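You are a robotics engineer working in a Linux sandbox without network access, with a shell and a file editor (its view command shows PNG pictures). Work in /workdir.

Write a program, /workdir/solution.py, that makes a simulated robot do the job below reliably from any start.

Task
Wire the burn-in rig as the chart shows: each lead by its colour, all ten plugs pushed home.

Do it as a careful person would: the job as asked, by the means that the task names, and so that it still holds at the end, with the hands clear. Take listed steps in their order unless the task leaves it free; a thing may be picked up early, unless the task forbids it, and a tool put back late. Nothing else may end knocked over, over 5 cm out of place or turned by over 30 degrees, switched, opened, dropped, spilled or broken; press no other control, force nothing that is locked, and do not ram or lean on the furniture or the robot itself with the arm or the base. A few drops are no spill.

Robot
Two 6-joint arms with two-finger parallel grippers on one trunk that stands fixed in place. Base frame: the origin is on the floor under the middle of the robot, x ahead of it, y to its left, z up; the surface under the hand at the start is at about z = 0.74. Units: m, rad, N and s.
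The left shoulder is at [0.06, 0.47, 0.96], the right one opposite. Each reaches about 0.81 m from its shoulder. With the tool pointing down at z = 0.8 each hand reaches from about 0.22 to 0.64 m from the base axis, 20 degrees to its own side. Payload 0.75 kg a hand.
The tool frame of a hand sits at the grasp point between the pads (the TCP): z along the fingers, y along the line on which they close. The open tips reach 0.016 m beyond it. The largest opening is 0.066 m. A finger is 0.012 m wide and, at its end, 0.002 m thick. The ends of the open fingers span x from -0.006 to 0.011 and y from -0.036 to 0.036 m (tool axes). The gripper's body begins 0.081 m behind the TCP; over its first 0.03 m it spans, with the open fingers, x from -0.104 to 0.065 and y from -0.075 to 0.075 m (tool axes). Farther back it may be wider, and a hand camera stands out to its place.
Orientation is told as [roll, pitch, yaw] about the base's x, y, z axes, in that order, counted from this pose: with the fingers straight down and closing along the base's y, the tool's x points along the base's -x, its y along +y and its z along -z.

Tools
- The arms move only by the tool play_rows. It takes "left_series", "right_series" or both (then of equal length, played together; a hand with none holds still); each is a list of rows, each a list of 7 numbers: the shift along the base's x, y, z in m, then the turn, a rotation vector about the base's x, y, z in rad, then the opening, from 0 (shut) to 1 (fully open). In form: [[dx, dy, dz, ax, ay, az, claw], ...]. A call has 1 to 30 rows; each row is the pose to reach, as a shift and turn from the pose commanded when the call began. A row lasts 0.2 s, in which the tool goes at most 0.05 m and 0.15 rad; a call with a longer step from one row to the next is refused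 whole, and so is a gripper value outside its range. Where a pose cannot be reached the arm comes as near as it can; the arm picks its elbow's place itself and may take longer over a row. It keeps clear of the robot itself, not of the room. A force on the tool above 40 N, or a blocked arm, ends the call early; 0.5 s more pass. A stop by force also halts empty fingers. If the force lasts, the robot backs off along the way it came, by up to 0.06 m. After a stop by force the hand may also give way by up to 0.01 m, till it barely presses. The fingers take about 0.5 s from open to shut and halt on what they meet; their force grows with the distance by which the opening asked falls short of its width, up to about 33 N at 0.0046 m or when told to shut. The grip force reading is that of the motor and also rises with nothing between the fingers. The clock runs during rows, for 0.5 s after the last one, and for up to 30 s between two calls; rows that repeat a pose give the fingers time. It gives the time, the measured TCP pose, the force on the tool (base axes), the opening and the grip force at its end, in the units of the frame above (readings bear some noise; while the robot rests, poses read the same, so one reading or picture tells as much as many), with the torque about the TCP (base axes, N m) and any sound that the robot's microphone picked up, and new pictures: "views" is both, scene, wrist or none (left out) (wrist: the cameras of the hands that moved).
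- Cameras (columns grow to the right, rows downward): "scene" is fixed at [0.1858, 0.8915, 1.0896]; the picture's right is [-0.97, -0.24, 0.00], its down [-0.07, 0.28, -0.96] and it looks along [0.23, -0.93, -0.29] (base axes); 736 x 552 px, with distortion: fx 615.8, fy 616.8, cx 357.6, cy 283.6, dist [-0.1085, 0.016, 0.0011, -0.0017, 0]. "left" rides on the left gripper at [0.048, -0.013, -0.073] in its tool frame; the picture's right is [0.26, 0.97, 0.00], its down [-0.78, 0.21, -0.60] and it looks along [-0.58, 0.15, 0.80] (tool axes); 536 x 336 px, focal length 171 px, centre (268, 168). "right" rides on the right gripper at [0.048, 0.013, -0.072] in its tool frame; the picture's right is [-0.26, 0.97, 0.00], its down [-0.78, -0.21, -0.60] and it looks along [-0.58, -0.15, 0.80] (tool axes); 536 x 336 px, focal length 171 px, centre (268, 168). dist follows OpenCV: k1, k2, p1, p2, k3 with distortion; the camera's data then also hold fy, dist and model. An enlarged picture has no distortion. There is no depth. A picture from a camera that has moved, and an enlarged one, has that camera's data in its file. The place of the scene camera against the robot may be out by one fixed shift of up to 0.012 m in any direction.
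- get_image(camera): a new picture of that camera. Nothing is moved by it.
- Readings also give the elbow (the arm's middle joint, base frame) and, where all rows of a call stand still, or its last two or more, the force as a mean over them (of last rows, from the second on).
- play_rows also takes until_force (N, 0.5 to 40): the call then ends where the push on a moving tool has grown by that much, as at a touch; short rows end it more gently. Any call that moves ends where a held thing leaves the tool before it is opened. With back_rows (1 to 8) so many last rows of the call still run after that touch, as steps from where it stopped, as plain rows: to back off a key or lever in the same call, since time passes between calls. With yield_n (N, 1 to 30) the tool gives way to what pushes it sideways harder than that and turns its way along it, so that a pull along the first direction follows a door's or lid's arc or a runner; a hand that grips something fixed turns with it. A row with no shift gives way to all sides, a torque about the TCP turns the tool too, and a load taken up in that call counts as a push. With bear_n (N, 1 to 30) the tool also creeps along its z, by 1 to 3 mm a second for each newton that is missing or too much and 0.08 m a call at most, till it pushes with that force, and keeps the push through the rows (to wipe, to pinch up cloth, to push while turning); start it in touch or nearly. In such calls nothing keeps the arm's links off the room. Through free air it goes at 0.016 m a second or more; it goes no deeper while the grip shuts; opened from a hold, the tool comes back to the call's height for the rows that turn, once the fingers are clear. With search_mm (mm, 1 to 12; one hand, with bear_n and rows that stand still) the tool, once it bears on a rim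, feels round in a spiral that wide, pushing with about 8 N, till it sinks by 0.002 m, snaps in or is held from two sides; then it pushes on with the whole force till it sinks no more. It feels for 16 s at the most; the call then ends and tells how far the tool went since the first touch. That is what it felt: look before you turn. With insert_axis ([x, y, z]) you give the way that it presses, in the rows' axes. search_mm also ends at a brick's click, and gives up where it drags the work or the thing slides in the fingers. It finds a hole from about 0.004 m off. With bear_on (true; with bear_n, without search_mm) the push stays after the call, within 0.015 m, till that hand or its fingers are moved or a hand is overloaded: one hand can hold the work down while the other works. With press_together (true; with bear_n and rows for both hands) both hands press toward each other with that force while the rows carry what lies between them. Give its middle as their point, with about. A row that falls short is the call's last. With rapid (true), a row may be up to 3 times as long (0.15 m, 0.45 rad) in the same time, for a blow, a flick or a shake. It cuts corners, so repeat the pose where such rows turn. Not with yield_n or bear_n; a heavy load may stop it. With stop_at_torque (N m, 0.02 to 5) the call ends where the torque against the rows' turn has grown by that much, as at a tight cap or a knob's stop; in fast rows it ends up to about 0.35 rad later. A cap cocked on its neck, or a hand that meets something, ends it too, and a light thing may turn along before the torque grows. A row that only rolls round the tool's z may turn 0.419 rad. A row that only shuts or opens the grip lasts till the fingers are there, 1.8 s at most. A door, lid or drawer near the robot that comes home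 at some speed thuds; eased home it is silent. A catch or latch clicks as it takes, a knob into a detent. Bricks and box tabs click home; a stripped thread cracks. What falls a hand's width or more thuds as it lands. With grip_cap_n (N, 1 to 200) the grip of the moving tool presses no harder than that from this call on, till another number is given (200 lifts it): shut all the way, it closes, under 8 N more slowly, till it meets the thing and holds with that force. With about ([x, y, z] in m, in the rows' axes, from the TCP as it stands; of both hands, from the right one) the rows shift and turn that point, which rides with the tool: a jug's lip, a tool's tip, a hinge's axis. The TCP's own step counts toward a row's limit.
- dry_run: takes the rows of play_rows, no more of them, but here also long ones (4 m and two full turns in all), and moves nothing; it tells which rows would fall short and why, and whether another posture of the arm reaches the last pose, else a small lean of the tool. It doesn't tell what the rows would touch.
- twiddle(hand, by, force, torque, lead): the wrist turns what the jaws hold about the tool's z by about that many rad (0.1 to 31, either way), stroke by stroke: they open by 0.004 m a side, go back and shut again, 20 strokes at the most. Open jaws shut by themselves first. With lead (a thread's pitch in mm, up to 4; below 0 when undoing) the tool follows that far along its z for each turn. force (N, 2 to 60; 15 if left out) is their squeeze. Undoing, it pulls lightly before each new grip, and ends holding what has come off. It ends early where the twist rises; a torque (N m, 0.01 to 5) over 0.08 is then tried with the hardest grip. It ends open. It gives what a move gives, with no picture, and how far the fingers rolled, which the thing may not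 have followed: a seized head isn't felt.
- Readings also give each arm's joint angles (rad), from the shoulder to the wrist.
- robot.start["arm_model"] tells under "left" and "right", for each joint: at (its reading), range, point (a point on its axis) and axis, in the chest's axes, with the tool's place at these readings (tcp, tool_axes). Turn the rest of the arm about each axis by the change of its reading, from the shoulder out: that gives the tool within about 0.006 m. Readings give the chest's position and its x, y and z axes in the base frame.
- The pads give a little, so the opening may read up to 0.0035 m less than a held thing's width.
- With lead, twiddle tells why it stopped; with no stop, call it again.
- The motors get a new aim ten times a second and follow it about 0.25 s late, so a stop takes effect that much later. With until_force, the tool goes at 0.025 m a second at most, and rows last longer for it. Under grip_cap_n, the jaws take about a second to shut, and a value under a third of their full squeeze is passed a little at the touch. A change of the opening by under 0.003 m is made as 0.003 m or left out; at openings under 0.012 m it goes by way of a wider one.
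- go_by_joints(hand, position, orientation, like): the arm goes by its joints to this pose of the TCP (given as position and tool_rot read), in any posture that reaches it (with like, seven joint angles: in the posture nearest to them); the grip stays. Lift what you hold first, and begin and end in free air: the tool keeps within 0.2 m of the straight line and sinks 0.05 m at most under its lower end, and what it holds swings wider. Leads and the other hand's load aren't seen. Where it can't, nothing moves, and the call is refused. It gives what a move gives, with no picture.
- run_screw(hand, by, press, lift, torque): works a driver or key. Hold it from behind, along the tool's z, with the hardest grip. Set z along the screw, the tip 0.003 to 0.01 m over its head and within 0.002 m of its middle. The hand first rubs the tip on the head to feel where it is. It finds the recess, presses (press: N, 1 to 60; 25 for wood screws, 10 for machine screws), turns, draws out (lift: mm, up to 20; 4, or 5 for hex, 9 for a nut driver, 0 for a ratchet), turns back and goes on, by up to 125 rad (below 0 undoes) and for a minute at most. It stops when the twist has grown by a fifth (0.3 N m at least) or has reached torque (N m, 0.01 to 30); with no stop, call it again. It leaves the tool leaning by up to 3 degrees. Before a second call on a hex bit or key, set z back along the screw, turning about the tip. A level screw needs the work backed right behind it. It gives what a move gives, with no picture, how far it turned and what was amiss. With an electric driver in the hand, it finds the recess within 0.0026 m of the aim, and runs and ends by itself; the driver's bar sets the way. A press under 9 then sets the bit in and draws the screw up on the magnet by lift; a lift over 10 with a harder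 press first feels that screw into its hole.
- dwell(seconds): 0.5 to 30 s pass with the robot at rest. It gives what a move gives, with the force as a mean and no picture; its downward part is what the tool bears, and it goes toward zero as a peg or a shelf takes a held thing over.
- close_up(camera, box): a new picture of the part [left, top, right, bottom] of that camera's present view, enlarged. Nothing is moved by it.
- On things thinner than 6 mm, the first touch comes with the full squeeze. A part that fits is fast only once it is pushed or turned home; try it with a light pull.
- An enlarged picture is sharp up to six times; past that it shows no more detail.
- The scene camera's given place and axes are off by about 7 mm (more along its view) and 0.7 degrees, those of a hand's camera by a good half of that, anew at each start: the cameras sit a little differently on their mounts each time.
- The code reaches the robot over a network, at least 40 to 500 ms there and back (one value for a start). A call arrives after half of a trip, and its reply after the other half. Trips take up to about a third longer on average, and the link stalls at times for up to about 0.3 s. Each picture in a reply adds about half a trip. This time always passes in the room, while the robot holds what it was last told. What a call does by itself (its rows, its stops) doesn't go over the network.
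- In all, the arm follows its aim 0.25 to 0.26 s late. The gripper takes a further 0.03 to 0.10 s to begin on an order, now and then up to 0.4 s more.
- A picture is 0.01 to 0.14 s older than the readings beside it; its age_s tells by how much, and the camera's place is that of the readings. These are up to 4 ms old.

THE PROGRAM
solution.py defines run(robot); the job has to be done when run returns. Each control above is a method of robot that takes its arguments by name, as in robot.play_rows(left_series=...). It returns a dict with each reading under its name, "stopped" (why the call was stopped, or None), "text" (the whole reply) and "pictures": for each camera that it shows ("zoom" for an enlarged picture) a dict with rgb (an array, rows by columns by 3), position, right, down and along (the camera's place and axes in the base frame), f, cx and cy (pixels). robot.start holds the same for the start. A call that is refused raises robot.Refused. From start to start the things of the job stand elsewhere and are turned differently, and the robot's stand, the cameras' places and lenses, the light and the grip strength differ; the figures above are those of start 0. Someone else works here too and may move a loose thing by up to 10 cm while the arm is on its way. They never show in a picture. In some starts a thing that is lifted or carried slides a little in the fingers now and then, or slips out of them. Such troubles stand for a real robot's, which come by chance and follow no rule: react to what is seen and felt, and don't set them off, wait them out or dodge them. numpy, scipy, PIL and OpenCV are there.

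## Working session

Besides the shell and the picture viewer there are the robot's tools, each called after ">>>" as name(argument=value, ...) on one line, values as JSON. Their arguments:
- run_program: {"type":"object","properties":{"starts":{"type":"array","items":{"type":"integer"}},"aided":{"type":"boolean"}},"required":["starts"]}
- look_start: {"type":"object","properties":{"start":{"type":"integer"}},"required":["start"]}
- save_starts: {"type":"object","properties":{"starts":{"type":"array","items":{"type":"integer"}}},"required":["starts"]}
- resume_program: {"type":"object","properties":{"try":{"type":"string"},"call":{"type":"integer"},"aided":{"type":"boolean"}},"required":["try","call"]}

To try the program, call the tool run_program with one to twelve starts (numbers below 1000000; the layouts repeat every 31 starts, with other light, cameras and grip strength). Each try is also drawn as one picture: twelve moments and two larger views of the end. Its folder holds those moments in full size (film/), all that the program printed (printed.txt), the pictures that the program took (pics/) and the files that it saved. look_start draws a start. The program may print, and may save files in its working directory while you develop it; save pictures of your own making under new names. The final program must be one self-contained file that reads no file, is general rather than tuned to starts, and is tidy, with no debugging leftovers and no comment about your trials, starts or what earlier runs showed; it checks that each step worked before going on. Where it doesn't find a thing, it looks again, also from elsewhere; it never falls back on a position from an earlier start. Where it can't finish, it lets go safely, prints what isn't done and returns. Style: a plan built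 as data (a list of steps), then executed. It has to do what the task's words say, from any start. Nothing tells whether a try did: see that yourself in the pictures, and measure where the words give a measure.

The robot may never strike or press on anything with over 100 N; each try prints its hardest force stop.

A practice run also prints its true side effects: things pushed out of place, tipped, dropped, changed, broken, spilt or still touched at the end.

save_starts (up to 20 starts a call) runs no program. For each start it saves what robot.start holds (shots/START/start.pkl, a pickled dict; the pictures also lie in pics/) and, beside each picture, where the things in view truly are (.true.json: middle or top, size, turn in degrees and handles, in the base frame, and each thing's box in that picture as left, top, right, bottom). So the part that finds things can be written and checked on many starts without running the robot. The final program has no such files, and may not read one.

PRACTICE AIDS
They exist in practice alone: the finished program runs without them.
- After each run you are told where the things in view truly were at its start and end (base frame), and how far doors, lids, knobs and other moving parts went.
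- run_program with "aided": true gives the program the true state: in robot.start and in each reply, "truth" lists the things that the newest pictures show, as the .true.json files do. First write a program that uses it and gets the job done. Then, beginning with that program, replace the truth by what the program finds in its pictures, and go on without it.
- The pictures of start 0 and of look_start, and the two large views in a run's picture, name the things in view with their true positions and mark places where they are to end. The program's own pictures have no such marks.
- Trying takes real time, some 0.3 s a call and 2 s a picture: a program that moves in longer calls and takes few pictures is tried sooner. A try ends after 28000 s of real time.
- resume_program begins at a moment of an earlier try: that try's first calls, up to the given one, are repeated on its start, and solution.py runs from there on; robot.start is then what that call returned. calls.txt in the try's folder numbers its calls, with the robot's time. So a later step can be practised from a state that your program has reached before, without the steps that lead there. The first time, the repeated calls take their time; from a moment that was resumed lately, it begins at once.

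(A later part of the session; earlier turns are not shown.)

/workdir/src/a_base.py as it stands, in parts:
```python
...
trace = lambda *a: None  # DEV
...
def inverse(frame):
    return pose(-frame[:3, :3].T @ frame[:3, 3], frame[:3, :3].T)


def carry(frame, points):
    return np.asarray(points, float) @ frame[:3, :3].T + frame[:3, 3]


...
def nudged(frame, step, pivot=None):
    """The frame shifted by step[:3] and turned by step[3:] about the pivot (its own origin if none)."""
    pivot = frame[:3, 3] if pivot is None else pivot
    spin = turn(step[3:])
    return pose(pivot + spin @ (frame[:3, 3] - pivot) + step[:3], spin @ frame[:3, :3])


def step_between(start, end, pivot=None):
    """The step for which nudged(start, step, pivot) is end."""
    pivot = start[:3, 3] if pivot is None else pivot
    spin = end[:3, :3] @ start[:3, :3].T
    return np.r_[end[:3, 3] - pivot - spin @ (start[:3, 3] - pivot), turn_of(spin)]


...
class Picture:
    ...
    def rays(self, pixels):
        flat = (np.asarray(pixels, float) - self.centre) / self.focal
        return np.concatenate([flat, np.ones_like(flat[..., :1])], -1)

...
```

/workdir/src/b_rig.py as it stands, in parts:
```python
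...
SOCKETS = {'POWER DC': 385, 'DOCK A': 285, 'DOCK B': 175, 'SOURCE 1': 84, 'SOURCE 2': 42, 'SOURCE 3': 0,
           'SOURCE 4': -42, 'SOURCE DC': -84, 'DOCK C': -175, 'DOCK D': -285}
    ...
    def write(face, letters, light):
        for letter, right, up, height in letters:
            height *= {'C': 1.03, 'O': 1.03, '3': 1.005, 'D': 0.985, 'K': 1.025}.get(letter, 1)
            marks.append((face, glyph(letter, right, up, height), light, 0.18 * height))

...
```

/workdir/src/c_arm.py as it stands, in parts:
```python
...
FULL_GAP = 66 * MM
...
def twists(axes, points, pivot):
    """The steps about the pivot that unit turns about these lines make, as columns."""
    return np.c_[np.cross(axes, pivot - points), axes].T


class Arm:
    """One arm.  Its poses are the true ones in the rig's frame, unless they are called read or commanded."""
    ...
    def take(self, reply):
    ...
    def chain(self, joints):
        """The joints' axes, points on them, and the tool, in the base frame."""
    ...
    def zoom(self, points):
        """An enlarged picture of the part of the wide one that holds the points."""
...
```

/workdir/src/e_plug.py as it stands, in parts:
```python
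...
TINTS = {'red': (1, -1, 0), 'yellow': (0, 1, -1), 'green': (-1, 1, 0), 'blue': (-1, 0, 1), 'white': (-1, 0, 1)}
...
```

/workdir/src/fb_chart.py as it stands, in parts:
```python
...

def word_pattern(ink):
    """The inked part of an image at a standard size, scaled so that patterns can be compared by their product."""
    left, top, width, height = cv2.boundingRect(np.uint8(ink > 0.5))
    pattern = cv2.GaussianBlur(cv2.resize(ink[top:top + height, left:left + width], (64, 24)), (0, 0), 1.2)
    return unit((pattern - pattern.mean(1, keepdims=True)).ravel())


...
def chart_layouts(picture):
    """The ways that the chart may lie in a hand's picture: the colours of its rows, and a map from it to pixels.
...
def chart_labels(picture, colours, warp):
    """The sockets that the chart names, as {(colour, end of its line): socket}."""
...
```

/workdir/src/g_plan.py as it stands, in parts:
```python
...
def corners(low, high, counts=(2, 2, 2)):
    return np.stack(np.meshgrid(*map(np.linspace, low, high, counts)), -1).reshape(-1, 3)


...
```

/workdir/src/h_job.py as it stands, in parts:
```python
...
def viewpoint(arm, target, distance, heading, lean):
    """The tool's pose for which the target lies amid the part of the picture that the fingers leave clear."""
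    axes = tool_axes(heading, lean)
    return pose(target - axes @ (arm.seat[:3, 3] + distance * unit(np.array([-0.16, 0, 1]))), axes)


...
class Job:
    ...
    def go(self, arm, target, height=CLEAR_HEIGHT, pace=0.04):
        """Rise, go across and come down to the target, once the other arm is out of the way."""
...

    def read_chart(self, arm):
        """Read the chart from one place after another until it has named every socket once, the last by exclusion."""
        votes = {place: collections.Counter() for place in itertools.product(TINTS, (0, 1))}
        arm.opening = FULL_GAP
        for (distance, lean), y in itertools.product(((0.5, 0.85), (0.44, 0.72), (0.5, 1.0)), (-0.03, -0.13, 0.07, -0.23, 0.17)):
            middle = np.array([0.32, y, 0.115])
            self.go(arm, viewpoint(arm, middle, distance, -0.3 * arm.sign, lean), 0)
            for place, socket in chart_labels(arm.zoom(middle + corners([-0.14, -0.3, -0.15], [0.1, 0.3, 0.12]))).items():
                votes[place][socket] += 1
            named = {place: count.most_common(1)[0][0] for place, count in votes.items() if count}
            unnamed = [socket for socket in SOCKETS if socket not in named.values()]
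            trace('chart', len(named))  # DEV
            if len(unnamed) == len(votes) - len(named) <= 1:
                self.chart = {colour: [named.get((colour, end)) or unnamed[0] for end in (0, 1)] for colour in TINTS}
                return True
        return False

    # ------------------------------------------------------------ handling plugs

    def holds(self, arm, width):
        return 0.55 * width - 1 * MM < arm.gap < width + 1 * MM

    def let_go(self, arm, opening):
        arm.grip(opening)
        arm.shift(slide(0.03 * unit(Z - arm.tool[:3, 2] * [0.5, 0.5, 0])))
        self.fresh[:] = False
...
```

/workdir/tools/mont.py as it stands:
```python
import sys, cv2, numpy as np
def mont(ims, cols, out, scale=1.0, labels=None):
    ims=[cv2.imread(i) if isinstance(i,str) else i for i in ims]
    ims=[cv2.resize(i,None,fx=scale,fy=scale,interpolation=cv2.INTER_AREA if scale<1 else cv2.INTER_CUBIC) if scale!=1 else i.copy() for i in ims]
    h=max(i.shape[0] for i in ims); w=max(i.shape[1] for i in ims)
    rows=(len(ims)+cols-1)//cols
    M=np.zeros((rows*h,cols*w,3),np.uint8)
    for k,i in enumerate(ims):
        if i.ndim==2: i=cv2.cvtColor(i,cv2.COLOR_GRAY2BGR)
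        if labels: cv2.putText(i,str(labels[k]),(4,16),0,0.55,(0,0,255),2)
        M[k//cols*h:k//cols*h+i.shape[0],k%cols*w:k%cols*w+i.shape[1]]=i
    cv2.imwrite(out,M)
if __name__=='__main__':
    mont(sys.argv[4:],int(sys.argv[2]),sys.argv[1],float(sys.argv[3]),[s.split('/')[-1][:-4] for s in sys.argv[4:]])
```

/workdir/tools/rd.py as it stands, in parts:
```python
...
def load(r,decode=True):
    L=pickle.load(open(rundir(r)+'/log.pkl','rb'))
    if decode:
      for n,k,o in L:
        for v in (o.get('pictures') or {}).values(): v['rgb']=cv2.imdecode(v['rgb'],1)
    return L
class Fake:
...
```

```bash
cd /workdir && python - <<'E'
p='src/h_job.py'; t=open(p).read()
a=t.index('    def read_chart'); b=t.index('    # ------------------------------------------------------------ handling plugs')
t=t[:a]+'''    def look_at_chart(self, arm, region):
        """Find the chart in this region, then read what an enlarged picture shows of it."""
        picture = arm.zoom(region)
        layouts = [(len(chart_labels(picture, *layout)), layout[1]) for layout in chart_layouts(picture)]
        if not layouts:
            return {}
        outline = cv2.perspectiveTransform(CHART_OUTLINE[None], max(layouts, key=lambda layout: layout[0])[1])[0]
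        picture = arm.zoom(carry(arm.camera, picture.rays(outline)))
        return max((chart_labels(picture, *layout) for layout in chart_layouts(picture)), key=len, default={})

    def read_chart(self, arm):
        """Read the chart from one place after another until two readings agree on each label, or on all but one."""
        votes = {place: collections.Counter() for place in itertools.product(TINTS, (0, 1))}
        arm.opening = FULL_GAP
        for (distance, lean), y in itertools.product(((0.5, 0.85), (0.44, 0.72), (0.5, 1.0)), (-0.03, 0.07, -0.13, 0.17, -0.23)):
            middle = np.array([0.32, y, 0.115])
            self.go(arm, viewpoint(arm, middle, distance, -0.3 * arm.sign, lean), 0)
            for place, socket in self.look_at_chart(arm, middle + corners([-0.14, -0.3, -0.15], [0.1, 0.3, 0.12])).items():
                votes[place][socket] += 1
            named = {place: socket for place, count in votes.items() for socket, times in count.most_common(1) if times > 1}
            unnamed = [socket for socket in SOCKETS if socket not in named.values()]
            trace('chart', len(named), sum(map(len, votes.values())))  # DEV
            if len(unnamed) == len(votes) - len(named) <= 1:
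                self.chart = {colour: [named.get((colour, end)) or unnamed[0] for end in (0, 1)] for colour in TINTS}
                return True
        return False

'''+t[b:]
open(p,'w').write(t)
p='src/fb_chart.py'; t=open(p).read()
t=t.replace("\n\n\ndef word_pattern","\nCHART_OUTLINE = np.array([(across, down) for across in (-0.85, 1.85) for down in (-0.9, 4.6)])\n\n\ndef word_pattern",1)
open(p,'w').write(t)
E
for s in 3 12; do echo == $s; grep -v -E "spot|sight|label|REACH|held|PROBE|near|push|chart" runs/022_start$s/trace.txt | cut -c1-150 | head -90; done
```

```text
== 3
  15 #7 seat 201 [ 1.1 -1.7 3.9 -4.4 3.2 2.5]
  19 #10 lock 0.96
  55 #30 seat 201 [-1.1 5.2 -2.1 3. -2. 0.5]
  60 #33 lock 0.95
  89 #49 TRY red SOURCE 3
  95 #52 GRIP [ -20.9 -101.3 5.6] -76.88 (right relay 14.00 0.40 0 0.22 7.00) 16.99 ([-72. -44. 6.] -90.00)
 111 #54 lowered [ 2.7 1.8 12.4 13.1 -14. 0. ]
 114 #54 NOT PICKED True
 114 #54 TRY red SOURCE 3
 120 #68 GRIP [ -20.4 -101.7 5.6] -76.81 (right relay 7.00 0.40 0 0.22 7.00) 20.81 ([-72. -44. 6.] -90.00)
 136 #70 lowered [ -0.7 -2.8 3.9 -14.2 8.9 -0.8]
 138 #70 gripped 19.50
 149 #70 laid 19.50 [-0.7 0.5 0. 0.7 2.5 -0. ]
 153 #70 TRY red SOURCE 3
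 156 #90 GRIP [-74.5 -43.5 5.6] -99.39 (right direct 14.00 0.35 0 0 12.00) 0.72 False
 172 #92 lowered [ 1.2 -1.8 15. -6.5 0.1 2.5]
 175 #92 NOT PICKED True
 175 #92 TRY red SOURCE 3
 179 #104 GRIP [-74.5 -43.5 5.5] -99.33 (right direct 11.00 0.35 0 0 12.00) 1.62 False
 194 #106 lowered [ 0. -0.5 14.5 -0.6 4.9 3. ]
 198 #106 NOT PICKED True
 198 #106 TRY red SOURCE 3
 201 #118 GRIP [-74.4 -43.5 5.5] -99.44 (right direct 19.00 0.35 0 0 12.00) 2.22 False
 213 #120 lowered [-0.4 -0.3 2. -6.6 4. 1.3]
 215 #120 gripped 18.90
 245 #134 HEARD snap
 246 #134 snap [ 0.8 -0.1 0.1 -4.7 0.1 -2.1]
 250 #134 SEATED SOURCE 3
 250 #134 TRY yellow DOCK B
 262 #156 GRIP [-34.8 246.7 5.8] 88.09 (left relay 14.00 0.00 0 -0.22 12.00) 10.20 ([-168. 164. 6.] 90.00)
 278 #158 lowered [ 1.5 2.1 0.9 5.9 -2.6 7.6]
 280 #158 gripped 20.20
 295 #158 laid 20.00 [-0.6 -0.1 -3. 2.2 0.4 4.7]
 298 #158 TRY yellow DOCK B
 301 #180 GRIP [-182.5 177.8 5.6] 124.92 (left relay 14.00 0.00 3.14 0 12.00) 8.79 ([-180. 149. 6.] 90.00)
 318 #183 lowered [-0.1 0.3 0.4 2. 0.6 0.6]
 320 #183 gripped 18.90
 332 #183 laid 18.90 [-1.7 2.9 5.6 16.6 3.1 -1.3]
 336 #183 TRY yellow DOCK B
 344 #202 GRIP [-194.1 163. 5.5] 130.27 (right relay 14.00 0.40 0 0 12.00) 8.40 ([-180. 134. 6.] 90.00)
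 367 #206 lowered [ 1.1 4. 19.9 24.2 -8.7 0.7]
 370 #206 NOT PICKED True
 370 #206 TRY yellow DOCK B
 381 #220 GRIP [-194.1 163.3 5.5] 130.26 (left relay 14.00 0.00 3.14 0 12.00) 8.79 ([-180. 134. 6.] 90.00)
 401 #223 lowered [-0. 0.6 0.3 5.3 2.9 1.8]
 403 #223 gripped 18.90
 417 #223 laid 18.90 [ 0.6 -2.1 -0.5 -7.7 -7.1 -2.7]
 420 #223 TRY yellow DOCK B
 428 #246 GRIP [-200.3 149.5 5.7] 131.59 (left relay 14.00 0.00 0 0 12.00) 8.00 ([-180. 119. 6.] 90.00)
 449 #250 lowered [-0.4 0. 0.4 -4. 1.6 -0.1]
 452 #250 gripped 18.90
 468 #250 laid 19.00 [ 0.4 0.1 0.1 -0.7 2.2 1.7]
 473 #250 TRY yellow DOCK B
 476 #265 GRIP [-191.2 31.4 6.2] -21.46 (left relay 14.00 0.00 0 0 12.00) 8.00 ([-166. 75. 6.] 0.00)
 496 #268 lowered [-0.7 -1.6 0.2 -4.3 -2.7 -4.8]
 498 #268 gripped 21.40
 502 #268 NOT PICKED True
 502 #268 TRY yellow DOCK B
 508 #283 GRIP [-193.3 29.7 6. ] -24.50 (right relay 14.00 0.00 0 0 12.00) 8.00 ([-170.1 65.1 6. ] -45.00)
 530 #286 lowered [ 0.5 -0.9 12.6 -2.3 2.3 -2.1]
 533 #286 NOT PICKED True
 533 #286 TRY yellow DOCK B
 537 #298 GRIP [-193.3 30.3 6. ] -24.73 (left relay 7.00 0.00 0 0 12.00) 8.70 ([-170.1 65.1 6. ] -45.00)
 553 #301 lowered [ 0.4 -0.4 0.7 -6.9 -2.2 0. ]
 556 #301 gripped 21.30
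 559 #301 NOT PICKED True
 559 #301 TRY yellow DOCK B
 565 #311 GRIP [-192.8 30.5 6. ] -23.89 (left relay 21.00 0.00 0 0 12.00) 8.70 ([-170.1 65.1 6. ] -45.00)
 579 #314 lowered [-0.5 0.4 0.1 0.2 2.3 -1. ]
 581 #314 gripped 21.30
 584 #314 NOT PICKED True
 584 #314 TRY yellow DOCK B
 590 #324 GRIP [-193.2 30.5 6. ] -23.78 (right relay 7.00 0.00 0 0 12.00) 8.70 ([-170.1 65.1 6. ] -45.00)
 614 #327 lowered [ 1.1 0.9 0.3 3.4 -3.4 7. ]
 616 #327 gripped 20.60
 630 #327 laid 20.60 [-0.8 -1.2 -2.5 -3.6 5.2 -0. ]
 633 #327 FAILED plug the yellow lead into DOCK B
 633 #327 TRY yellow SOURCE 1
 717 #396 GRIP [-172.4 70.7 6. ] -38.72 (left direct 14.00 0.35 0 0 12.00) 0.72 False
 737 #399 lowered [ 0.6 -0.4 1. -3.6 1.6 -2.3]
 739 #399 gripped 21.80
 744 #399 NOT PICKED True
 744 #399 TRY yellow SOURCE 1
 750 #413 GRIP [-173.4 70.4 6.1] -40.29 (left direct 11.00 0.35 0 0 12.00) 1.62 False
 765 #416 lowered [0.3 1.7 0.3 4. 0.7 2.9]
 767 #416 gripped 21.60
 770 #416 NOT PICKED True
 770 #416 TRY yellow SOURCE 1
 777 #426 GRIP [-173.6 71.5 6.1] -39.93 (left direct 19.00 0.27 0 0 12.00) 2.86 False
 792 #429 lowered [-0.6 1.1 -0.1 3.2 1.1 -3. ]
== 12
  15 #7 seat 204 [ 3. -3.8 -2.2 -8.5 3.3 -0.2]
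  19 #10 lock 0.97
  56 #30 seat 189 [-2.9 -6.2 6. 3.5 5.8 6.7]
  60 #33 lock 0.95
  89 #49 TRY blue SOURCE 2
  97 #52 GRIP [-10.5 152.3 5.1] 86.66 (left relay 38.00 0.20 0 -0.43 7.00) 15.47 ([-72. 74. 6.] 90.00)
 109 #54 lowered [-0.5 -0.1 1.4 4. 0.7 0.7]
 111 #54 gripped 6.30
 118 #54 laid 6.30 [-0.9 1. -1.9 4.3 6.2 -3. ]
 122 #54 TRY blue SOURCE 2
 125 #67 GRIP [-91.7 93.4 5.5] 109.11 (right direct 14.00 0.35 0 0 12.00) 2.68 False
 149 #71 lowered [ 3. 3.4 1.7 13.1 -15.2 -7. ]
 151 #71 gripped 18.90
 187 #89 STOP stopped in row 3 (right hand): the arm was blocked; the commanded pose is now the measured one
 187 #89 no snap [ -3.5 0.2 -0.2 -15.2 -15.8 10.9]
 222 #117 STOP stopped in row 3 (right hand): the arm was blocked; the commanded pose is now the measured one
 222 #117 no snap [ -3.2 0. 0.1 -18.7 -16. 18.8]
 255 #146 STOP stopped in row 4 (right hand): the arm was blocked; the commanded pose is now the measured one
 255 #146 no snap [ -3.3 0.2 -0.1 -13.5 -20.3 11.1]
 287 #173 STOP stopped in row 3 (right hand): the arm was blocked; the commanded pose is now the measured one
 287 #173 no snap [ -3.4 0.2 -0. -22.7 -13.4 6.2]
 290 #193 INSERT FAILED 18.90
 307 #193 laid 18.90 [ 1.6 2.4 -0.4 10.7 -8.4 0.5]
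 311 #193 TRY blue SOURCE 2
 319 #210 GRIP [-90.5 64.4 6.2] 88.05 (right direct 14.00 0.45 0 0 12.00) 4.49 False
 335 #213 lowered [-3.3 -2.3 0.9 -9.3 9.7 15. ]
 337 #213 gripped 18.90
 373 #227 STOP stopped in row 3 (right hand): the arm was blocked; the commanded pose is now the measured one
 373 #227 no snap [ -3.8 0.1 -0.1 -15.7 -16.3 11.6]
 406 #254 STOP stopped in row 3 (right hand): the arm was blocked; the commanded pose is now the measured one
 406 #254 no snap [ -3.3 0.2 -0.6 -17. -14. 6.6]
 442 #283 STOP stopped in row 3 (right hand): the arm was blocked; the commanded pose is now the measured one
 442 #283 no snap [ -4. 0.1 -0.4 -19.1 -12.6 12.2]
 476 #312 STOP stopped in row 3 (right hand): the arm was blocked; the commanded pose is now the measured one
 476 #312 no snap [ -3.9 0.4 -0.3 -10.8 -14.3 11.2]
 479 #333 INSERT FAILED 18.90
 494 #333 laid 18.90 [ -0.8 -1.5 -1.6 -5.6 8.7 -15. ]
 497 #333 TRY blue SOURCE 2
 505 #347 GRIP [-94.6 119.4 5.7] 83.51 (right direct 14.00 0.45 0 0 12.00) 5.45 False
 526 #350 lowered [-1. -0.5 0.9 -3.6 0.2 -1.1]
 528 #350 gripped 18.90
 564 #368 STOP stopped in row 3 (right hand): the arm was blocked; the commanded pose is now the measured one
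 564 #368 no snap [ -4.1 0.2 -0.4 -13.2 -13.2 5.2]
 600 #397 STOP stopped in row 3 (right hand): the arm was blocked; the commanded pose is now the measured one
 600 #397 no snap [ -3.9 -0.1 -0.4 -11.4 -13.9 3.6]
 635 #426 STOP stopped in row 3 (right hand): the arm was blocked; the commanded pose is now the measured one
 635 #426 no snap [ -4.1 0.1 -0.4 -20.4 -12.8 17.6]
 669 #456 STOP stopped in row 3 (right hand): the arm was blocked; the commanded pose is now the measured one
 669 #456 no snap [ -4.3 0.1 -0.2 -15.3 -12. 17.3]
 672 #476 INSERT FAILED 18.90
 687 #476 laid 18.90 [-0.5 -0.6 1. -3.2 -1.2 -4.9]
 691 #476 TRY blue SOURCE 2
 699 #491 GRIP [-179. 78.3 5.8] 84.07 (right direct 14.00 0.45 0 0 12.00) 1.87 False
 717 #494 lowered [-1.4 -0.2 1.3 1.5 6.5 -9.7]
 719 #494 gripped 18.90
 756 #511 STOP stopped in row 3 (right hand): the arm was blocked; the commanded pose is now the measured one
 756 #511 no snap [ -4.3 -0. -0.3 -19.7 -9.8 13.7]
 789 #538 STOP stopped in row 4 (right hand): the arm was blocked; the commanded pose is now the measured one
 789 #538 no snap [ -3.5 0. -0.3 -15.6 -9.9 14.8]
 824 #567 STOP stopped in row 3 (right hand): the arm was blocked; the commanded pose is now the measured one
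 824 #567 no snap [ -3.5 -0.3 -0.3 -14.8 -15. 11.3]
 858 #595 STOP stopped in row 3 (right hand): the arm was blocked; the commanded pose is now the measured one
 858 #595 no snap [ -3.3 -0.1 -1.2 -11.7 -12.8 11.9]
 861 #615 INSERT FAILED 18.90
 877 #615 laid 18.90 [-1.6 0.1 -1.4 0.4 1.1 2.5]
 880 #615 TRY blue SOURCE 2
 888 #631 GRIP [-99.9 71.7 5.8] 68.78 (right direct 14.00 0.45 0 0 12.00) 6.38 False
 908 #634 lowered [ -3.3 -0.7 11.5 -10.6 7.9 3.9]
 912 #634 NOT PICKED True
 912 #634 TRY blue SOURCE 2
 918 #647 GRIP [-107.1 59.6 6.2] 68.80 (right direct 11.00 0.45 0 0 12.00) 7.72 False
 926 #650 NOT PICKED False
 926 #650 TRY blue SOURCE 2
 934 #653 GRIP [-98.8 73.5 5.9] 68.70 (right direct 19.00 0.45 0 0 12.00) 6.05 False
 942 #656 NOT PICKED False
 942 #656 TRY blue SOURCE 2
 950 #659 GRIP [-98.8 73.2 6. ] 68.80 (left direct 14.00 0.27 0 0 12.00) 8.41 False
 971 #662 lowered [ 0.5 -1.7 14.9 -8.8 -0.2 4.3]
 974 #662 NOT PICKED True
 974 #662 TRY blue SOURCE 2
 977 #674 GRIP [-98.8 73. 5.9] 69.38 (left direct 11.00 0.27 0 0 12.00) 2.26 False
 992 #676 lowered [ 1.4 -1.5 0.7 -13.3 -5.3 2. ]
 994 #676 gripped 18.90
1030 #693 HEARD snap
1032 #693 snap [ 0.4 -0.3 0.3 -0.2 8.2 -2. ]
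1036 #693 SEATED SOURCE 2
1036 #693 TRY red SOURCE 3
1044 #716 GRIP [ -27.8 -126.5 5.5] -76.28 (right relay 21.00 0.40 0 0.22 12.00) 11.30 ([-168. -59. 6.] -90.00)
1062 #718 lowered [ 1.7 0.2 0.7 4.9 -3.6 -2.3]
1064 #718 gripped 20.10
```

```bash
cd /workdir && cat > tools/stat.py <<'E'
import sys,glob,re,collections
for d in sorted(glob.glob('/workdir/runs/%03d_*'%int(sys.argv[1])),key=lambda d:int(d.split('start')[1])):
    try: T=open(d+'/trace.txt').read().split('\n')
    except: continue
    out=[]
    for l in T:
        w=l.split()[2:]
        if not w: continue
        s=' '.join(w)
        if w[0]=='TRY':
            tag=w[1][0]+'>'+w[2][0]+w[3]
            if tag!=(last if out else None): out.append(' '+tag+':'); last=tag
        elif w[0]=='GRIP': out.append('r' if 'relay' in s else 'd')
        elif w[0]=='lowered' and float(s.split('[')[1].split()[2])>8: out.append('^')
        elif w[0]=='gripped': g=float(w[1]); out.append('' if 18.5<g<19.4 or 10<g<11 else '(%.1f)'%g)
        elif s.startswith('NOT PICKED'): out.append('x' if 'True' in s else '?')
        elif s.startswith('NO GRIP'): out.append('[nogrip]')
        elif s.startswith('no snap'): out.append('n')
        elif w[0]=='STOP': out.append('B' if 'blocked' in s else 'F' if 'force' in s else 'S')
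        elif s.startswith('INSERT FAILED'): out.append('!')
        elif w[0]=='SEATED': out.append('+')
        elif w[0]=='HEARD' and w[1]!='snap': out.append('<'+w[1]+'>')
        elif w[0]=='FAILED': out.append('[F]')
    print(d.split('start')[1],T[-2].split()[0]+'s',''.join(out))
E
python tools/stat.py 22; grep -E "push|no snap" runs/022_start12/trace.txt | cut -c1-190| head -14;  grep -E "push|snap" runs/022_start12/trace.txt | cut -c1-190| awk '$1>1000 && $1<1040'
```

```text
3 1301s  r>S3:r^xr(19.5)d^xd^xd+ y>DB:r(20.2)rr^xrrr(21.4)xr^xr(21.3)xr(21.3)xr(20.6)[F] y>S1:d(21.8)xd(21.6)xd(21.6)xd^xd(21.4)xd(21.8)xd(21.8)xd(21.8)xd(21.8)xr^x[F] w>PDC:d+ w>SDC:d+ r>DA:d+ b>S2:d+ b>DD:d
5 122s [F]
6 1301s  y>DB:r(5.6)d+ y>S1:r(5.8)dBnB+ b>S2:dBnBn+ b>DD:d+ w>SDC:d+ w>PDC:d^xd(11.2)!d+ r>DA:d+ r>S3:d^xdBnBnBnBn!dBnBnBnBn!dBnBnBnBn!dBnBnBnBn!dBn
10 127s [F]
11 1299s  y>DB:r(6.2)dB+ w>SDC:d!d!d+ b>DD:d+ b>S2:d+ y>S1:rr?r?r?r?r?r?[F] r>DA:d+ r>S3:d+ w>PDC:d+ g>DC:d+ g>S4:d^xd^xd+[F] y>S1:[F][F]
12 1297s  b>S2:r(6.3)dBnBnBnBn!dBnBnBnBn!dBnBnBnBn!dBnBnBnBn!d^xd?d?d^xd+ r>S3:r(20.1)r[F] y>DB:r^xr^xr(5.7)
13 852s  w>SDC:rd+ b>S2:r^xr(6.1)d+ y>DB:d+ b>DD:d+ w>PDC:d+ y>S1:d!d+ r>DA:d+ r>S3:d+ g>S4:r(20.2)dBn+ g>DC:r(20.2)d+
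14 146s [F]
16 1297s  b>S2:r(5.3)rd^xdB+ y>DB:r(2.7)d+ y>S1:dBnBnBnBn!dBnBnBnn!dBnBn+ b>DD:d+ w>SDC:d+ w>PDC:d+ r>DA:d+ r>S3:r(5.9)d+ g>DC:r(6.3)d+ g>S4:[nogrip][F][F][nogrip][F][F][nogrip][F][F]
17 805s  y>S1:d+ w>SDC:d+ b>S2:r(19.4)d^Bn+ b>DD:d+ y>DB:d+ w>PDC:d+ r>DA:d+ r>S3:d+ g>S4:[nogrip][F] g>DC:[nogrip][F][F][F] g>S4:[nogrip][F] g>DC:[nogrip][F][F][F] g>S4:[nogrip][F] g>DC:[nogrip][F][F][F]
18 1300s  y>S1:rd+ b>S2:d+ y>DB:r(5.9)d+ b>DD:d+ w>SDC:d^xd!d^xd^xdBnBnBnBn!d+ w>PDC:d!d!d!d!d+ r>S3:d^xd+ r>DA:d+ g>S4:dBn+ g>DC:rd
19 1293s  b>S2:r(21.4)xr^xr(1.6)xd+ w>SDC:dnBn!d?dBnBnBnBn!d^xdBnBnBnn!d+ y>DB:r(20.5)d+ y>S1:rd+ w>PDC:d+ b>DD:d+ r>S3:d!dBnBn!d!d+ r>DA:d+ g>S4:r(6.1)d+ g>DC:
 178 #89 push 4 0.00 [ 0.6 0.3 -0.3 -1.7 -4. 6.1] [-11.1 -6.5 1.4] [0. 0. 0. 0. 0. 0.] 18.90 None 
 180 #89 push 8 0.00 [ 1.4 0.4 -0.2 -7.9 -8.1 9. ] [-15.7 -6.9 0.7] [-2.1 -2. 0.4 0. 0. -0. ] 18.90 None 
 182 #89 push 12 0.00 [ 1.5 0.6 -0.3 -10.6 -8.2 12.6] [-16.7 -3.9 1. ] [-4.4 -4. 0.6 0. 0. -0.1] 18.90 None 
 184 #89 push 16 0.00 [ 2.7 0.5 -0.4 -13.2 -11.3 11.3] [-17.9 -1.1 -1.7] [-5.9 -5.1 0.9 0.1 0.1 -0.1] 18.90 None 
 186 #89 push 19 0.00 [ 2.9 0.7 -0.5 -12.3 -11.3 15.7] [-20.5 -0.2 -0.9] [-6.4 -5.4 0.4 0.1 0.1 -0.2] 18.90 None 
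 187 #89 push 22 1.00 [ 3.6 -0.9 0. -13.9 -18.3 8.8] [-23.6 -3.6 -1.4] [-6.9 -5.4 0.1 0.2 0.2 -0.2] 18.90 None nd): the arm was blocked; the commanded pose
 187 #89 no snap [ -3.5 0.2 -0.2 -15.2 -15.8 10.9]
 213 #117 push 4 0.00 [ 0. 0.4 -0.3 -2.7 -1. -1.3] [-9.9 -2.7 4.5] [0. 0. 0. 0. 0. 0.] 18.90 None 
 215 #117 push 8 0.00 [ 0.3 0.3 -0.4 -5.3 -4.1 4.4] [-15.2 -5.3 2.4] [-1.8 -0.8 1.3 0. 0. 0. ] 18.90 None 
 217 #117 push 12 0.00 [ 2.1 0.1 -0.6 -7.9 -11.2 6.1] [-16.7 -4.9 -0.5] [-3.9 -2.4 2.1 0. 0. -0. ] 18.90 None 
 219 #117 push 16 0.00 [ 3.5 0. -0.7 -14. -16.4 15. ] [-18.1 -1.5 -0.7] [-5.3 -3.8 1.9 0.1 0.1 -0. ] 18.90 None 
 220 #117 push 19 0.00 [ 4.4 0. -0.8 -17.4 -19.5 17.3] [-20.8 -0.3 -1.1] [-5.9 -4.2 1.7 0.1 0.1 -0.1] 18.90 None 
 222 #117 push 22 1.00 [ 4.3 -1.7 -0.2 -17.4 -21.5 12.2] [-24.1 -3.4 -0.2] [-6.5 -4.2 1.4 0.2 0.2 -0.2] 18.90 None nd): the arm was blocked; the commanded pose
 222 #117 no snap [ -3.2 0. 0.1 -18.7 -16. 18.8]
1021 #693 push 4 0.00 [ 1.3 0.9 0.1 6.7 -4. -2.2] [-12.1 8.1 0.8] [0. 0. 0. 0. 0. 0.] 18.90 None 
1023 #693 push 8 0.00 [ 2.2 1.4 0. 9.6 -5.1 -4.4] [-12.4 2.3 2. ] [-2.4 2.5 0.2 -0. 0. 0. ] 18.90 None 
1025 #693 push 12 0.00 [ 2.4 1.5 0. 14.4 -6.2 -10. ] [-17.3 3.9 0. ] [-3.8 3.2 0.8 -0.1 0. 0. ] 18.90 None 
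1026 #693 push 16 0.00 [ 3.1 1.4 0.1 16.3 -9.2 -13.5] [-18.6 0.4 -1.1] [-5.3 4.4 0.8 -0.1 0.1 0.1] 18.90 None 
1028 #693 push 19 0.50 [ 4.3 1.5 -0.3 18.1 -16.2 -10.9] [-21. -0.4 -0.1] [-6.1 4.6 0.5 -0.2 0.1 0.1] 18.90 None 
1030 #693 HEARD snap
1030 #693 push 22 3.50 [ 8.4 1.2 -0.3 9.3 -26.1 -8.3] [-23.7 6.3 -1.1] [-6.7 4.4 0.5 -0.3 0.2 0.2] 18.90 snap 
1032 #693 snap [ 0.4 -0.3 0.3 -0.2 8.2 -2. ]
```

```bash
cd /workdir && cat > tools/blk.py <<'E'
from rd import *
from c_arm import *
import re
r=int(sys.argv[1])
for d in sorted(glob.glob('/workdir/runs/%03d_*'%r),key=lambda d:int(d.split('start')[1])):
    L=load(d,False); st=dict(L[0][2]); st['pictures']={k:dict(v,rgb=cv2.imdecode(v['rgb'],1)) for k,v in st['pictures'].items()}
    A={s:Arm(Fake(st),s) for s in ('left','right')}; shown=0; best=[]
    for i,(n,k,o) in enumerate(L[1:],1):
        if n!='play_rows': continue
        side='left' if 'left_series' in k else 'right'; a=A[side]; j0=a.joints; a.take(o)
        cmd=nudged(a.command,np.array(k[side+'_series'][-1][:6])); lead=step_between(a.read,cmd)
        stop=o['stopped'] or any('out of reach' in key for key in o)
        if np.linalg.norm(lead[:3])>0.05 and (o['stopped'] or o.get('heard')) and shown<int(sys.argv[2]):
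            ax,pt,tool=a.chain(a.joints); j=a.joints.copy(); goal=cmd@inverse(a.read)@tool
            for _ in range(20):
                ax,pt,t=a.chain(j); j+=np.linalg.lstsq(twists(ax,pt,t[:3,3]),step_between(t,goal),rcond=None)[0]
            print(d[-7:],i,side[0],'B' if o['stopped'] else 's',str(o['stopped'])[11:16],len(k[side+'_series']),'lead %.0f'%(np.linalg.norm(lead[:3])*1000),np.round(lead[:3]*1000),'rot %.2f'%np.linalg.norm(lead[3:]),'dj',j-a.joints,'F',np.round(a.force),'at',np.round(a.read[:2,3],2)); shown+=bool(o['stopped'])
        a.command=a.read if stop else cmd
E
cd tools; python blk.py 22 3
```

```text
_start3 625 r s  4 lead 67 [ 52. -37.  19.] rot 0.11 dj [-0.11 -0.01 -0.03 -0.06 -0.01  0.02] F [-27.   0.  -1.] at [ 0.44 -0.14]
_start3 703 l s  5 lead 74 [58. 44. 15.] rot 0.11 dj [-0.11 -0.03  0.02 -0.07 -0.03  0.03] F [-18.   3.  -2.] at [ 0.44 -0.  ]
_start6 164 l B row 4 4 lead 91 [67. 59. 17.] rot 0.13 dj [-0.13 -0.02 -0.01 -0.07 -0.02  0.01] F [-25.   3.   0.] at [0.48 0.03]
_start6 192 l B row 3 4 lead 90 [65. 62. 10.] rot 0.13 dj [-0.14 -0.   -0.01 -0.05 -0.    0.01] F [-21.   1.  -2.] at [0.49 0.03]
_start6 229 l B row 3 4 lead 93 [72. 53. 24.] rot 0.15 dj [-0.12 -0.03  0.01 -0.09 -0.05  0.04] F [-30.  12.   1.] at [ 0.48 -0.01]
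start11 112 l B row 3 4 lead 84 [59. 56. 22.] rot 0.15 dj [-0.12 -0.03  0.01 -0.13 -0.04  0.08] F [-29.   3.  -0.] at [0.49 0.11]
start11 291 r s  4 lead 88 [ 67. -54.  17.] rot 0.13 dj [-0.13 -0.04  0.04 -0.04 -0.08  0.02] F [-27.  -8.   0.] at [ 0.48 -0.01]
start11 526 r s  5 lead 61 [ 45. -37.  19.] rot 0.10 dj [-0.09 -0.03  0.01 -0.08 -0.02  0.03] F [-18.  -3.  -1.] at [ 0.48 -0.06]
start11 685 r s  4 lead 62 [ 46. -42.   5.] rot 0.09 dj [-0.11  0.   -0.01 -0.03 -0.04  0.01] F [-20.  -2.  -0.] at [ 0.49 -0.1 ]
start12 107 r B row 3 4 lead 90 [ 71. -54.  12.] rot 0.13 dj [-0.15 -0.03  0.04 -0.05 -0.08  0.02] F [-24.  -4.  -1.] at [ 0.45 -0.02]
start12 136 r B row 3 4 lead 90 [ 72. -52.  13.] rot 0.13 dj [-0.14  0.   -0.03 -0.06 -0.01  0.01] F [-24.  -3.  -0.] at [ 0.45 -0.02]
start12 164 r B row 4 4 lead 89 [ 71. -53.  13.] rot 0.12 dj [-0.14 -0.   -0.02 -0.06 -0.01  0.  ] F [-25.  -5.  -0.] at [ 0.45 -0.02]
start13 185 r s  5 lead 68 [ 52. -44.   5.] rot 0.09 dj [-0.11 -0.03  0.06 -0.07 -0.06  0.05] F [-16.  -0.  -2.] at [0.43 0.  ]
start13 227 l s  4 lead 53 [42. 29. 12.] rot 0.10 dj [-0.09 -0.01 -0.01 -0.07 -0.03  0.04] F [-18.   0.  -1.] at [0.44 0.12]
start13 381 r s  4 lead 88 [ 73. -38.  31.] rot 0.14 dj [-0.11 -0.03 -0.   -0.08 -0.05  0.02] F [-24. -10.  -1.] at [0.44 0.04]
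start13 450 r s  5 lead 73 [ 57. -41.  19.] rot 0.12 dj [-0.11 -0.02 -0.   -0.08 -0.01  0.04] F [-21.  -3.  -0.] at [ 0.44 -0.04]
start13 517 r B row 4 4 lead 80 [ 60. -49.  19.] rot 0.13 dj [-0.13 -0.02  0.   -0.1  -0.    0.05] F [-27.   1.   1.] at [ 0.43 -0.08]
start13 545 r s  4 lead 72 [ 55. -45.  13.] rot 0.12 dj [-0.12 -0.01 -0.02 -0.05  0.01  0.01] F [-22.   0.  -3.] at [ 0.43 -0.08]
start16 144 r B row 3 4 lead 87 [ 69. -51.  13.] rot 0.13 dj [-0.13 -0.04  0.05 -0.07 -0.09  0.03] F [-22.  -3.  -3.] at [ 0.44 -0.01]
start16 206 l s  4 lead 54 [42. 31. 15.] rot 0.10 dj [-0.08 -0.02 -0.01 -0.09 -0.02  0.05] F [-20.   0.  -2.] at [0.44 0.13]
start16 250 r B row 5 5 lead 90 [ 73. -51.  19.] rot 0.13 dj [-0.13 -0.01 -0.01 -0.07  0.    0.02] F [-18.   3.  -1.] at [0.43 0.03]
start16 279 r B row 4 4 lead 91 [ 73. -53.  10.] rot 0.13 dj [-0.13  0.01 -0.03 -0.06  0.01 -0.  ] F [-21.  -3.  -0.] at [0.43 0.03]
start17 86 r s  5 lead 68 [ 54. -38.  14.] rot 0.11 dj [-0.1  -0.02  0.   -0.07 -0.03  0.02] F [-17.   0.  -0.] at [ 0.44 -0.02]
start17 194 r B row 3 4 lead 88 [ 69. -54.   6.] rot 0.13 dj [-0.15 -0.01  0.02 -0.04 -0.09 -0.  ] F [-28.  -5.   3.] at [ 0.44 -0.06]
start17 220 r s  4 lead 68 [ 54. -41.   9.] rot 0.10 dj [-0.11  0.   -0.03 -0.04  0.   -0.  ] F [-22.  -4.   1.] at [ 0.44 -0.06]
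start17 291 l s  5 lead 53 [41. 31. 13.] rot 0.09 dj [-0.08 -0.01 -0.01 -0.07  0.    0.03] F [-15.   0.  -2.] at [0.44 0.08]
start17 379 l s  4 lead 59 [44. 35. 19.] rot 0.12 dj [-0.1  -0.02 -0.02 -0.11 -0.01  0.08] F [-22.  -2.  -6.] at [0.44 0.19]
start17 415 r s  4 lead 57 [ 45. -32.  17.] rot 0.10 dj [-0.09 -0.02 -0.01 -0.08 -0.01  0.04] F [-21.  -2.  -0.] at [ 0.44 -0.1 ]
start18 246 r s  4 lead 51 [ 35. -33.  17.] rot 0.11 dj [-0.07 -0.03  0.02 -0.11 -0.05  0.08] F [-18.   2.  -5.] at [ 0.5  -0.19]
start18 361 l B row 4 4 lead 90 [68. 59. 10.] rot 0.12 dj [-0.15 -0.01 -0.   -0.06 -0.03  0.03] F [-21.  -3.  -2.] at [0.48 0.04]
start18 390 l B row 3 4 lead 92 [66. 62. 13.] rot 0.14 dj [-0.14 -0.   -0.02 -0.04  0.01  0.01] F [-25.   2.  -0.] at [0.48 0.04]
start18 420 l B row 4 4 lead 88 [64. 59. 13.] rot 0.14 dj [-0.14 -0.   -0.02 -0.04  0.02  0.02] F [-22.   1.  -1.] at [0.48 0.03]
start19 204 r B row 3 4 lead 77 [ 60. -46.  14.] rot 0.12 dj [-0.12 -0.01 -0.01 -0.07 -0.01  0.03] F [-20.  -1.   1.] at [ 0.44 -0.03]
start19 256 r B row 3 4 lead 91 [ 71. -56.  12.] rot 0.17 dj [-0.15  0.   -0.03 -0.02  0.03  0.01] F [-23.  -1.  -1.] at [ 0.42 -0.03]
start19 284 r B row 4 4 lead 83 [ 64. -51.  12.] rot 0.15 dj [-0.14 -0.   -0.02 -0.02  0.03 -0.  ] F [-22.   2.  -1.] at [ 0.42 -0.03]
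```

```bash
cd /workdir && cat > tools/blk.py <<'E'
from rd import *
from c_arm import *
rows=[]
for d in sorted(sum([glob.glob('/workdir/runs/%03d_*'%int(r)) for r in sys.argv[1:]],[])):
    L=load(d,False); st=dict(L[0][2]); st['pictures']={k:dict(v,rgb=cv2.imdecode(v['rgb'],1)) for k,v in st['pictures'].items()}
    A={s:Arm(Fake(st),s) for s in ('left','right')}
    for i,(n,k,o) in enumerate(L[1:],1):
        if n!='play_rows': continue
        side='left' if 'left_series' in k else 'right'; a=A[side]; j0,r0,f0=a.joints,a.read,a.force; a.take(o)
        cmd=nudged(a.command,np.array(k[side+'_series'][-1][:6])); lead=step_between(r0,cmd)
        stop=o['stopped'] or any('out of reach' in key for key in o)
        if np.linalg.norm(lead[:3])>0.065 and np.linalg.norm(a.read[:3,3]-r0[:3,3])<0.008 and len(k[side+'_series'])<7:
            ax,pt,tool=a.chain(j0); j=j0.copy(); goal=cmd@inverse(r0)@tool
            for _ in range(20):
                ax,pt,t=a.chain(j); j+=np.linalg.lstsq(twists(ax,pt,t[:3,3]),step_between(t,goal),rcond=None)[0]
            rows.append((bool(o['stopped']),np.linalg.norm(lead[:3])*1000,np.linalg.norm(lead[3:]),abs(j-j0)[0],np.linalg.norm(j-j0),np.linalg.norm(a.force),np.linalg.norm(a.read[:3,3]-r0[:3,3])*1000,np.linalg.norm(k[side+'_series'][-1][:3])*1000,len(k[side+'_series']),int(o['stopped'][15]) if o['stopped'] else 0,o['time']-t0))
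        a.command=a.read if stop else cmd; t0=o['time']
R=np.array(rows,float); R=R[np.argsort(R[:,1])]
np.set_printoptions(precision=3,threshold=10000); print('blk lead rot dj0 dj F moved step rows row dt'); print(R[R[:,1]>74][::2])
E
cd tools; python blk.py 22
```

```text
blk lead rot dj0 dj F moved step rows row dt
[[ 0.    74.122  0.105  0.113  0.125 22.83   0.141 11.984  4.     0.     1.4  ]
 [ 0.    74.326  0.107  0.113  0.128 20.135  0.332 11.473  4.     0.     1.4  ]
 [ 0.    74.649  0.125  0.105  0.155 26.069  0.316 12.009  5.     0.     1.7  ]
 [ 0.    74.76   0.098  0.114  0.128 23.659  0.173 13.535  5.     0.     1.6  ]
 [ 0.    74.998  0.109  0.141  0.15  24.397  1.308 12.154  5.     0.     1.7  ]
 [ 0.    75.061  0.121  0.128  0.14  22.392  3.903  5.839  4.     0.     1.4  ]
 [ 0.    75.203  0.111  0.115  0.128 23.108  0.51  11.933  4.     0.     1.4  ]
 [ 0.    75.319  0.099  0.107  0.125 22.785  1.145 18.804  5.     0.     1.6  ]
 [ 0.    75.453  0.103  0.13   0.144 20.76   0.5   10.314  4.     0.     1.4  ]
 [ 0.    75.517  0.108  0.112  0.129 21.3    0.4   12.074  5.     0.     1.6  ]
 [ 0.    75.586  0.145  0.124  0.132 19.023  0.141 10.374  4.     0.     1.3  ]
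 [ 0.    75.917  0.097  0.117  0.129 15.791  0.412 17.058  5.     0.     1.8  ]
 [ 0.    76.133  0.107  0.115  0.142 22.928  0.49  18.224  5.     0.     1.7  ]
 [ 0.    76.728  0.107  0.117  0.134 23.756  0.173 10.784  4.     0.     1.3  ]
 [ 0.    76.875  0.119  0.115  0.142 23.392  0.648 11.384  4.     0.     1.3  ]
 [ 0.    77.182  0.119  0.107  0.144 17.894  3.705 18.772  5.     0.     1.8  ]
 [ 0.    78.019  0.128  0.097  0.14  22.983  0.99  20.16   5.     0.     1.6  ]
 [ 0.    79.033  0.111  0.11   0.127 23.631  0.748 20.653  5.     0.     1.6  ]
 [ 0.    79.305  0.12   0.122  0.134 21.243  0.173 12.954  5.     0.     1.8  ]
 [ 1.    79.546  0.144  0.13   0.139 23.557  1.407  9.174  4.     4.     1.4  ]
 [ 0.    79.903  0.112  0.111  0.127 19.574  0.458 19.094  5.     0.     1.6  ]
 [ 0.    80.265  0.126  0.109  0.14  21.015  1.082 16.958  5.     0.     1.6  ]
 [ 0.    80.381  0.111  0.116  0.129 22.89   0.332 21.669  5.     0.     1.7  ]
 [ 0.    80.51   0.151  0.119  0.197 29.5    0.2    6.239  4.     0.     1.4  ]
 [ 0.    80.828  0.14   0.106  0.161 18.617  0.714 16.754  5.     0.     1.8  ]
 [ 0.    81.327  0.123  0.127  0.14  20.162  0.374  9.766  4.     0.     1.7  ]
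 [ 0.    81.389  0.119  0.128  0.139 20.701  0.762 11.379  4.     0.     1.6  ]
 [ 0.    81.799  0.118  0.118  0.132 19.55   0.424 16.863  5.     0.     1.6  ]
 [ 0.    81.917  0.126  0.128  0.138 22.952  0.361 12.694  5.     0.     1.8  ]
 [ 0.    82.014  0.124  0.112  0.137 17.816  0.707 20.221  5.     0.     1.7  ]
 [ 1.    82.183  0.148  0.134  0.141 22.383  1.418 10.524  4.     4.     1.2  ]
 [ 0.    82.317  0.118  0.118  0.134 18.677  1.319 20.07   5.     0.     1.6  ]
 [ 0.    82.604  0.123  0.128  0.14  19.868  1.304 11.436  4.     0.     1.6  ]
 [ 1.    82.91   0.139  0.135  0.145 26.008  1.175 10.053  4.     4.     1.4  ]
 [ 0.    83.316  0.121  0.12   0.134 21.294  0.831 17.508  5.     0.     1.7  ]
 [ 0.    83.602  0.128  0.131  0.141 19.005  0.424 11.209  4.     0.     1.6  ]
 [ 0.    83.713  0.125  0.131  0.144 20.462  0.877  9.641  4.     0.     1.6  ]
 [ 0.    83.811  0.12   0.139  0.168 19.871  0.943 12.899  5.     0.     1.8  ]
 [ 0.    83.894  0.119  0.129  0.141 28.037  0.141 11.505  4.     0.     1.4  ]
 [ 0.    83.952  0.125  0.124  0.142 20.782  0.906 12.827  5.     0.     1.8  ]
 [ 0.    84.303  0.112  0.146  0.16  23.15   4.112  9.394  4.     0.     1.4  ]
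 [ 0.    84.399  0.127  0.129  0.142 23.203  0.458 10.602  4.     0.     1.4  ]
 [ 0.    84.494  0.123  0.121  0.135 16.437  0.51  21.608  5.     0.     1.6  ]
 [ 0.    84.81   0.137  0.124  0.163 23.691  1.01  10.552  4.     0.     1.3  ]
 [ 0.    85.239  0.123  0.128  0.144 27.861  0.141  9.507  4.     0.     1.3  ]
 [ 0.    85.315  0.13   0.132  0.18  19.67   0.283 13.038  5.     0.     1.7  ]
 [ 0.    85.342  0.136  0.127  0.151 22.707  0.141  9.797  4.     0.     1.4  ]
 [ 0.    85.407  0.115  0.132  0.145 20.064  0.735 10.005  4.     0.     1.6  ]
 [ 0.    85.812  0.122  0.13   0.147 25.383  0.922 10.334  4.     0.     1.4  ]
 [ 1.    85.858  0.154  0.128  0.203 29.449  3.722  5.588  4.     3.     1.2  ]
 [ 0.    86.077  0.133  0.116  0.15  15.141  2.427 19.254  5.     0.     1.6  ]
 [ 1.    86.34   0.123  0.13   0.15  25.375  0.361  9.682  4.     4.     1.4  ]
 [ 1.    86.569  0.138  0.125  0.164 28.227  0.361  9.899  4.     4.     1.8  ]
 [ 0.    87.614  0.154  0.117  0.166 26.834  2.89  11.725  4.     0.     1.4  ]
 [ 1.    88.557  0.144  0.136  0.148 22.498  0.86  10.456  4.     4.     1.4  ]
 [ 1.    89.195  0.15   0.137  0.147 22.157  1.703 11.968  4.     4.     1.4  ]
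 [ 1.    89.858  0.125  0.137  0.151 27.998  0.245  5.686  4.     3.     1.1  ]
 [ 1.    90.092  0.134  0.137  0.151 27.482  0.361  4.878  4.     3.     1.1  ]
 [ 0.    90.2    0.128  0.128  0.142 20.282  0.245 12.116  5.     0.     1.6  ]
 [ 0.    90.294  0.126  0.126  0.143 26.489  0.51  10.807  4.     0.     1.3  ]
 [ 1.    90.348  0.137  0.138  0.192 22.126  3.841  8.682  4.     3.     1.2  ]
 [ 0.    90.442  0.136  0.121  0.151 17.312  1.063  6.345  4.     0.     1.4  ]
 [ 1.    90.454  0.128  0.138  0.152 26.933  0.424  7.459  4.     3.     1.1  ]
 [ 1.    90.478  0.136  0.126  0.15  19.845  1.507  9.375  4.     4.     1.2  ]
 [ 1.    90.655  0.132  0.148  0.165 21.736  1.783  8.035  4.     3.     1.3  ]
 [ 0.    90.69   0.132  0.137  0.167 23.586  0.2    4.94   4.     0.     1.5  ]
 [ 0.    90.725  0.143  0.118  0.156 22.023  0.224 14.435  5.     0.     1.6  ]
 [ 0.    90.793  0.158  0.121  0.176 21.025  1.269 10.513  4.     0.     1.6  ]
 [ 1.    90.868  0.135  0.142  0.156 23.487  1.905  9.734  4.     3.     1.3  ]
 [ 1.    90.882  0.129  0.131  0.143 17.52   1.118  8.165  4.     4.     1.4  ]
 [ 0.    90.952  0.14   0.137  0.17  27.98   3.607  4.783  4.     0.     1.4  ]
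 [ 0.    90.997  0.129  0.128  0.144 21.396  0.316  3.253  4.     0.     1.4  ]
 [ 0.    91.099  0.128  0.131  0.147 23.681  0.714  9.473  4.     0.     1.5  ]
 [ 1.    91.165  0.139  0.142  0.154 19.752  2.054 11.97   4.     3.     1.4  ]
 [ 1.    91.177  0.131  0.132  0.146 21.017  0.917  9.814  4.     4.     1.4  ]
 [ 0.    91.191  0.146  0.119  0.154 26.1    3.913  3.685  4.     0.     1.4  ]
 [ 1.    91.285  0.138  0.136  0.155 24.342  1.806  8.29   4.     3.     1.4  ]
 [ 0.    91.343  0.129  0.14   0.155 28.369  0.458  7.777  4.     0.     1.6  ]
 [ 1.    91.362  0.142  0.127  0.152 18.603  1.273 12.653  5.     5.     1.4  ]
 [ 1.    91.413  0.132  0.128  0.153 21.487  1.175 10.412  4.     4.     1.3  ]
 [ 1.    91.493  0.129  0.14   0.154 26.28   0.361  6.484  4.     3.     1.   ]
 [ 0.    91.502  0.161  0.123  0.175 24.569  4.111  7.708  4.     0.     1.7  ]
 [ 1.    91.585  0.131  0.133  0.146 24.038  1.149 10.476  4.     4.     1.4  ]
 [ 0.    91.701  0.127  0.141  0.155 26.439  3.503  1.146  4.     0.     1.5  ]
 [ 1.    91.734  0.143  0.121  0.164 22.084  0.99  11.794  4.     4.     1.5  ]
 [ 1.    91.777  0.131  0.137  0.156 28.801  0.458  6.642  4.     3.     1.1  ]
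 [ 0.    91.883  0.13   0.132  0.15  25.653  4.402  5.265  4.     0.     1.4  ]
 [ 1.    91.925  0.14   0.144  0.156 22.309  1.892 10.002  4.     3.     1.4  ]
 [ 1.    91.991  0.151  0.12   0.16  32.277  1.761  1.447  4.     3.     1.   ]
 [ 1.    91.994  0.131  0.134  0.145 20.977  1.507 12.149  5.     5.     1.5  ]]
```

```bash
cd /workdir/tools && sed -i 's/rows.append((bool/rows.append((int(d.split("start")[1])+0.5*(side=="right"),bool/; /^R=np/,$d' blk.py && cat >> blk.py <<'E'
R=np.array(rows,float); np.set_printoptions(precision=3,threshold=10000)
for s in np.unique(R[:,0]):
    Q=R[(R[:,0]==s)&(R[:,7]<2.2)]
    ok,b=Q[Q[:,1]==0],Q[Q[:,1]==1]
    print(s,'ok',np.sort(ok[:,4])[-5:],'blk',np.sort(b[:,4])[:6], 'lead ok',np.sort(ok[:,2])[-2:].round(),'blk',np.sort(b[:,2])[:2].round())
print(A['left'].points,A['left'].axes)
E
python blk.py 22
```

```text
3.0 ok [] blk [] lead ok [] blk []
3.5 ok [] blk [] lead ok [] blk []
6.0 ok [0.123 0.126 0.128 0.128 0.128] blk [0.12  0.13  0.132] lead ok [91. 91.] blk [90. 92.]
6.5 ok [0.129 0.129 0.129 0.13  0.131] blk [0.121 0.125 0.13  0.13  0.13  0.132] lead ok [86. 86.] blk [85. 85.]
11.0 ok [0.101 0.11  0.119] blk [] lead ok [75. 81.] blk []
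11.5 ok [0.115 0.133 0.137] blk [] lead ok [88. 91.] blk []
12.0 ok [0.106 0.121] blk [] lead ok [81. 91.] blk []
12.5 ok [0.131 0.134 0.136 0.136 0.139] blk [0.136 0.136 0.137 0.14  0.141 0.141] lead ok [85. 86.] blk [90. 90.]
13.5 ok [0.113 0.118 0.119 0.12  0.121] blk [0.127] lead ok [90. 91.] blk [80.]
16.5 ok [0.12  0.121 0.131 0.131 0.132] blk [0.126 0.127 0.128 0.132 0.133 0.133] lead ok [91. 91.] blk [90. 91.]
17.5 ok [0.129 0.142] blk [0.151] lead ok [72. 81.] blk [86.]
18.0 ok [0.128 0.132 0.134 0.14  0.141] blk [0.127 0.136 0.137 0.142 0.148] lead ok [85. 91.] blk [89. 89.]
19.0 ok [0.091 0.103 0.115 0.121 0.13 ] blk [] lead ok [75. 84.] blk []
19.5 ok [0.119 0.119 0.124 0.13  0.139] blk [0.121 0.128 0.13  0.131 0.134 0.134] lead ok [83. 84.] blk [80. 80.]
[[0.06  0.47  0.912]
 [0.06  0.47  0.96 ]
 [0.147 0.359 1.232]
 [0.27  0.203 1.214]
 [0.332 0.125 1.205]
 [0.331 0.127 1.101]] [[ 0.     0.    -1.   ]
 [ 0.786  0.619  0.   ]
 [ 0.786  0.619  0.   ]
 [-0.616  0.782  0.088]
 [ 0.786  0.619 -0.   ]
 [ 0.014 -0.017  1.   ]]
```

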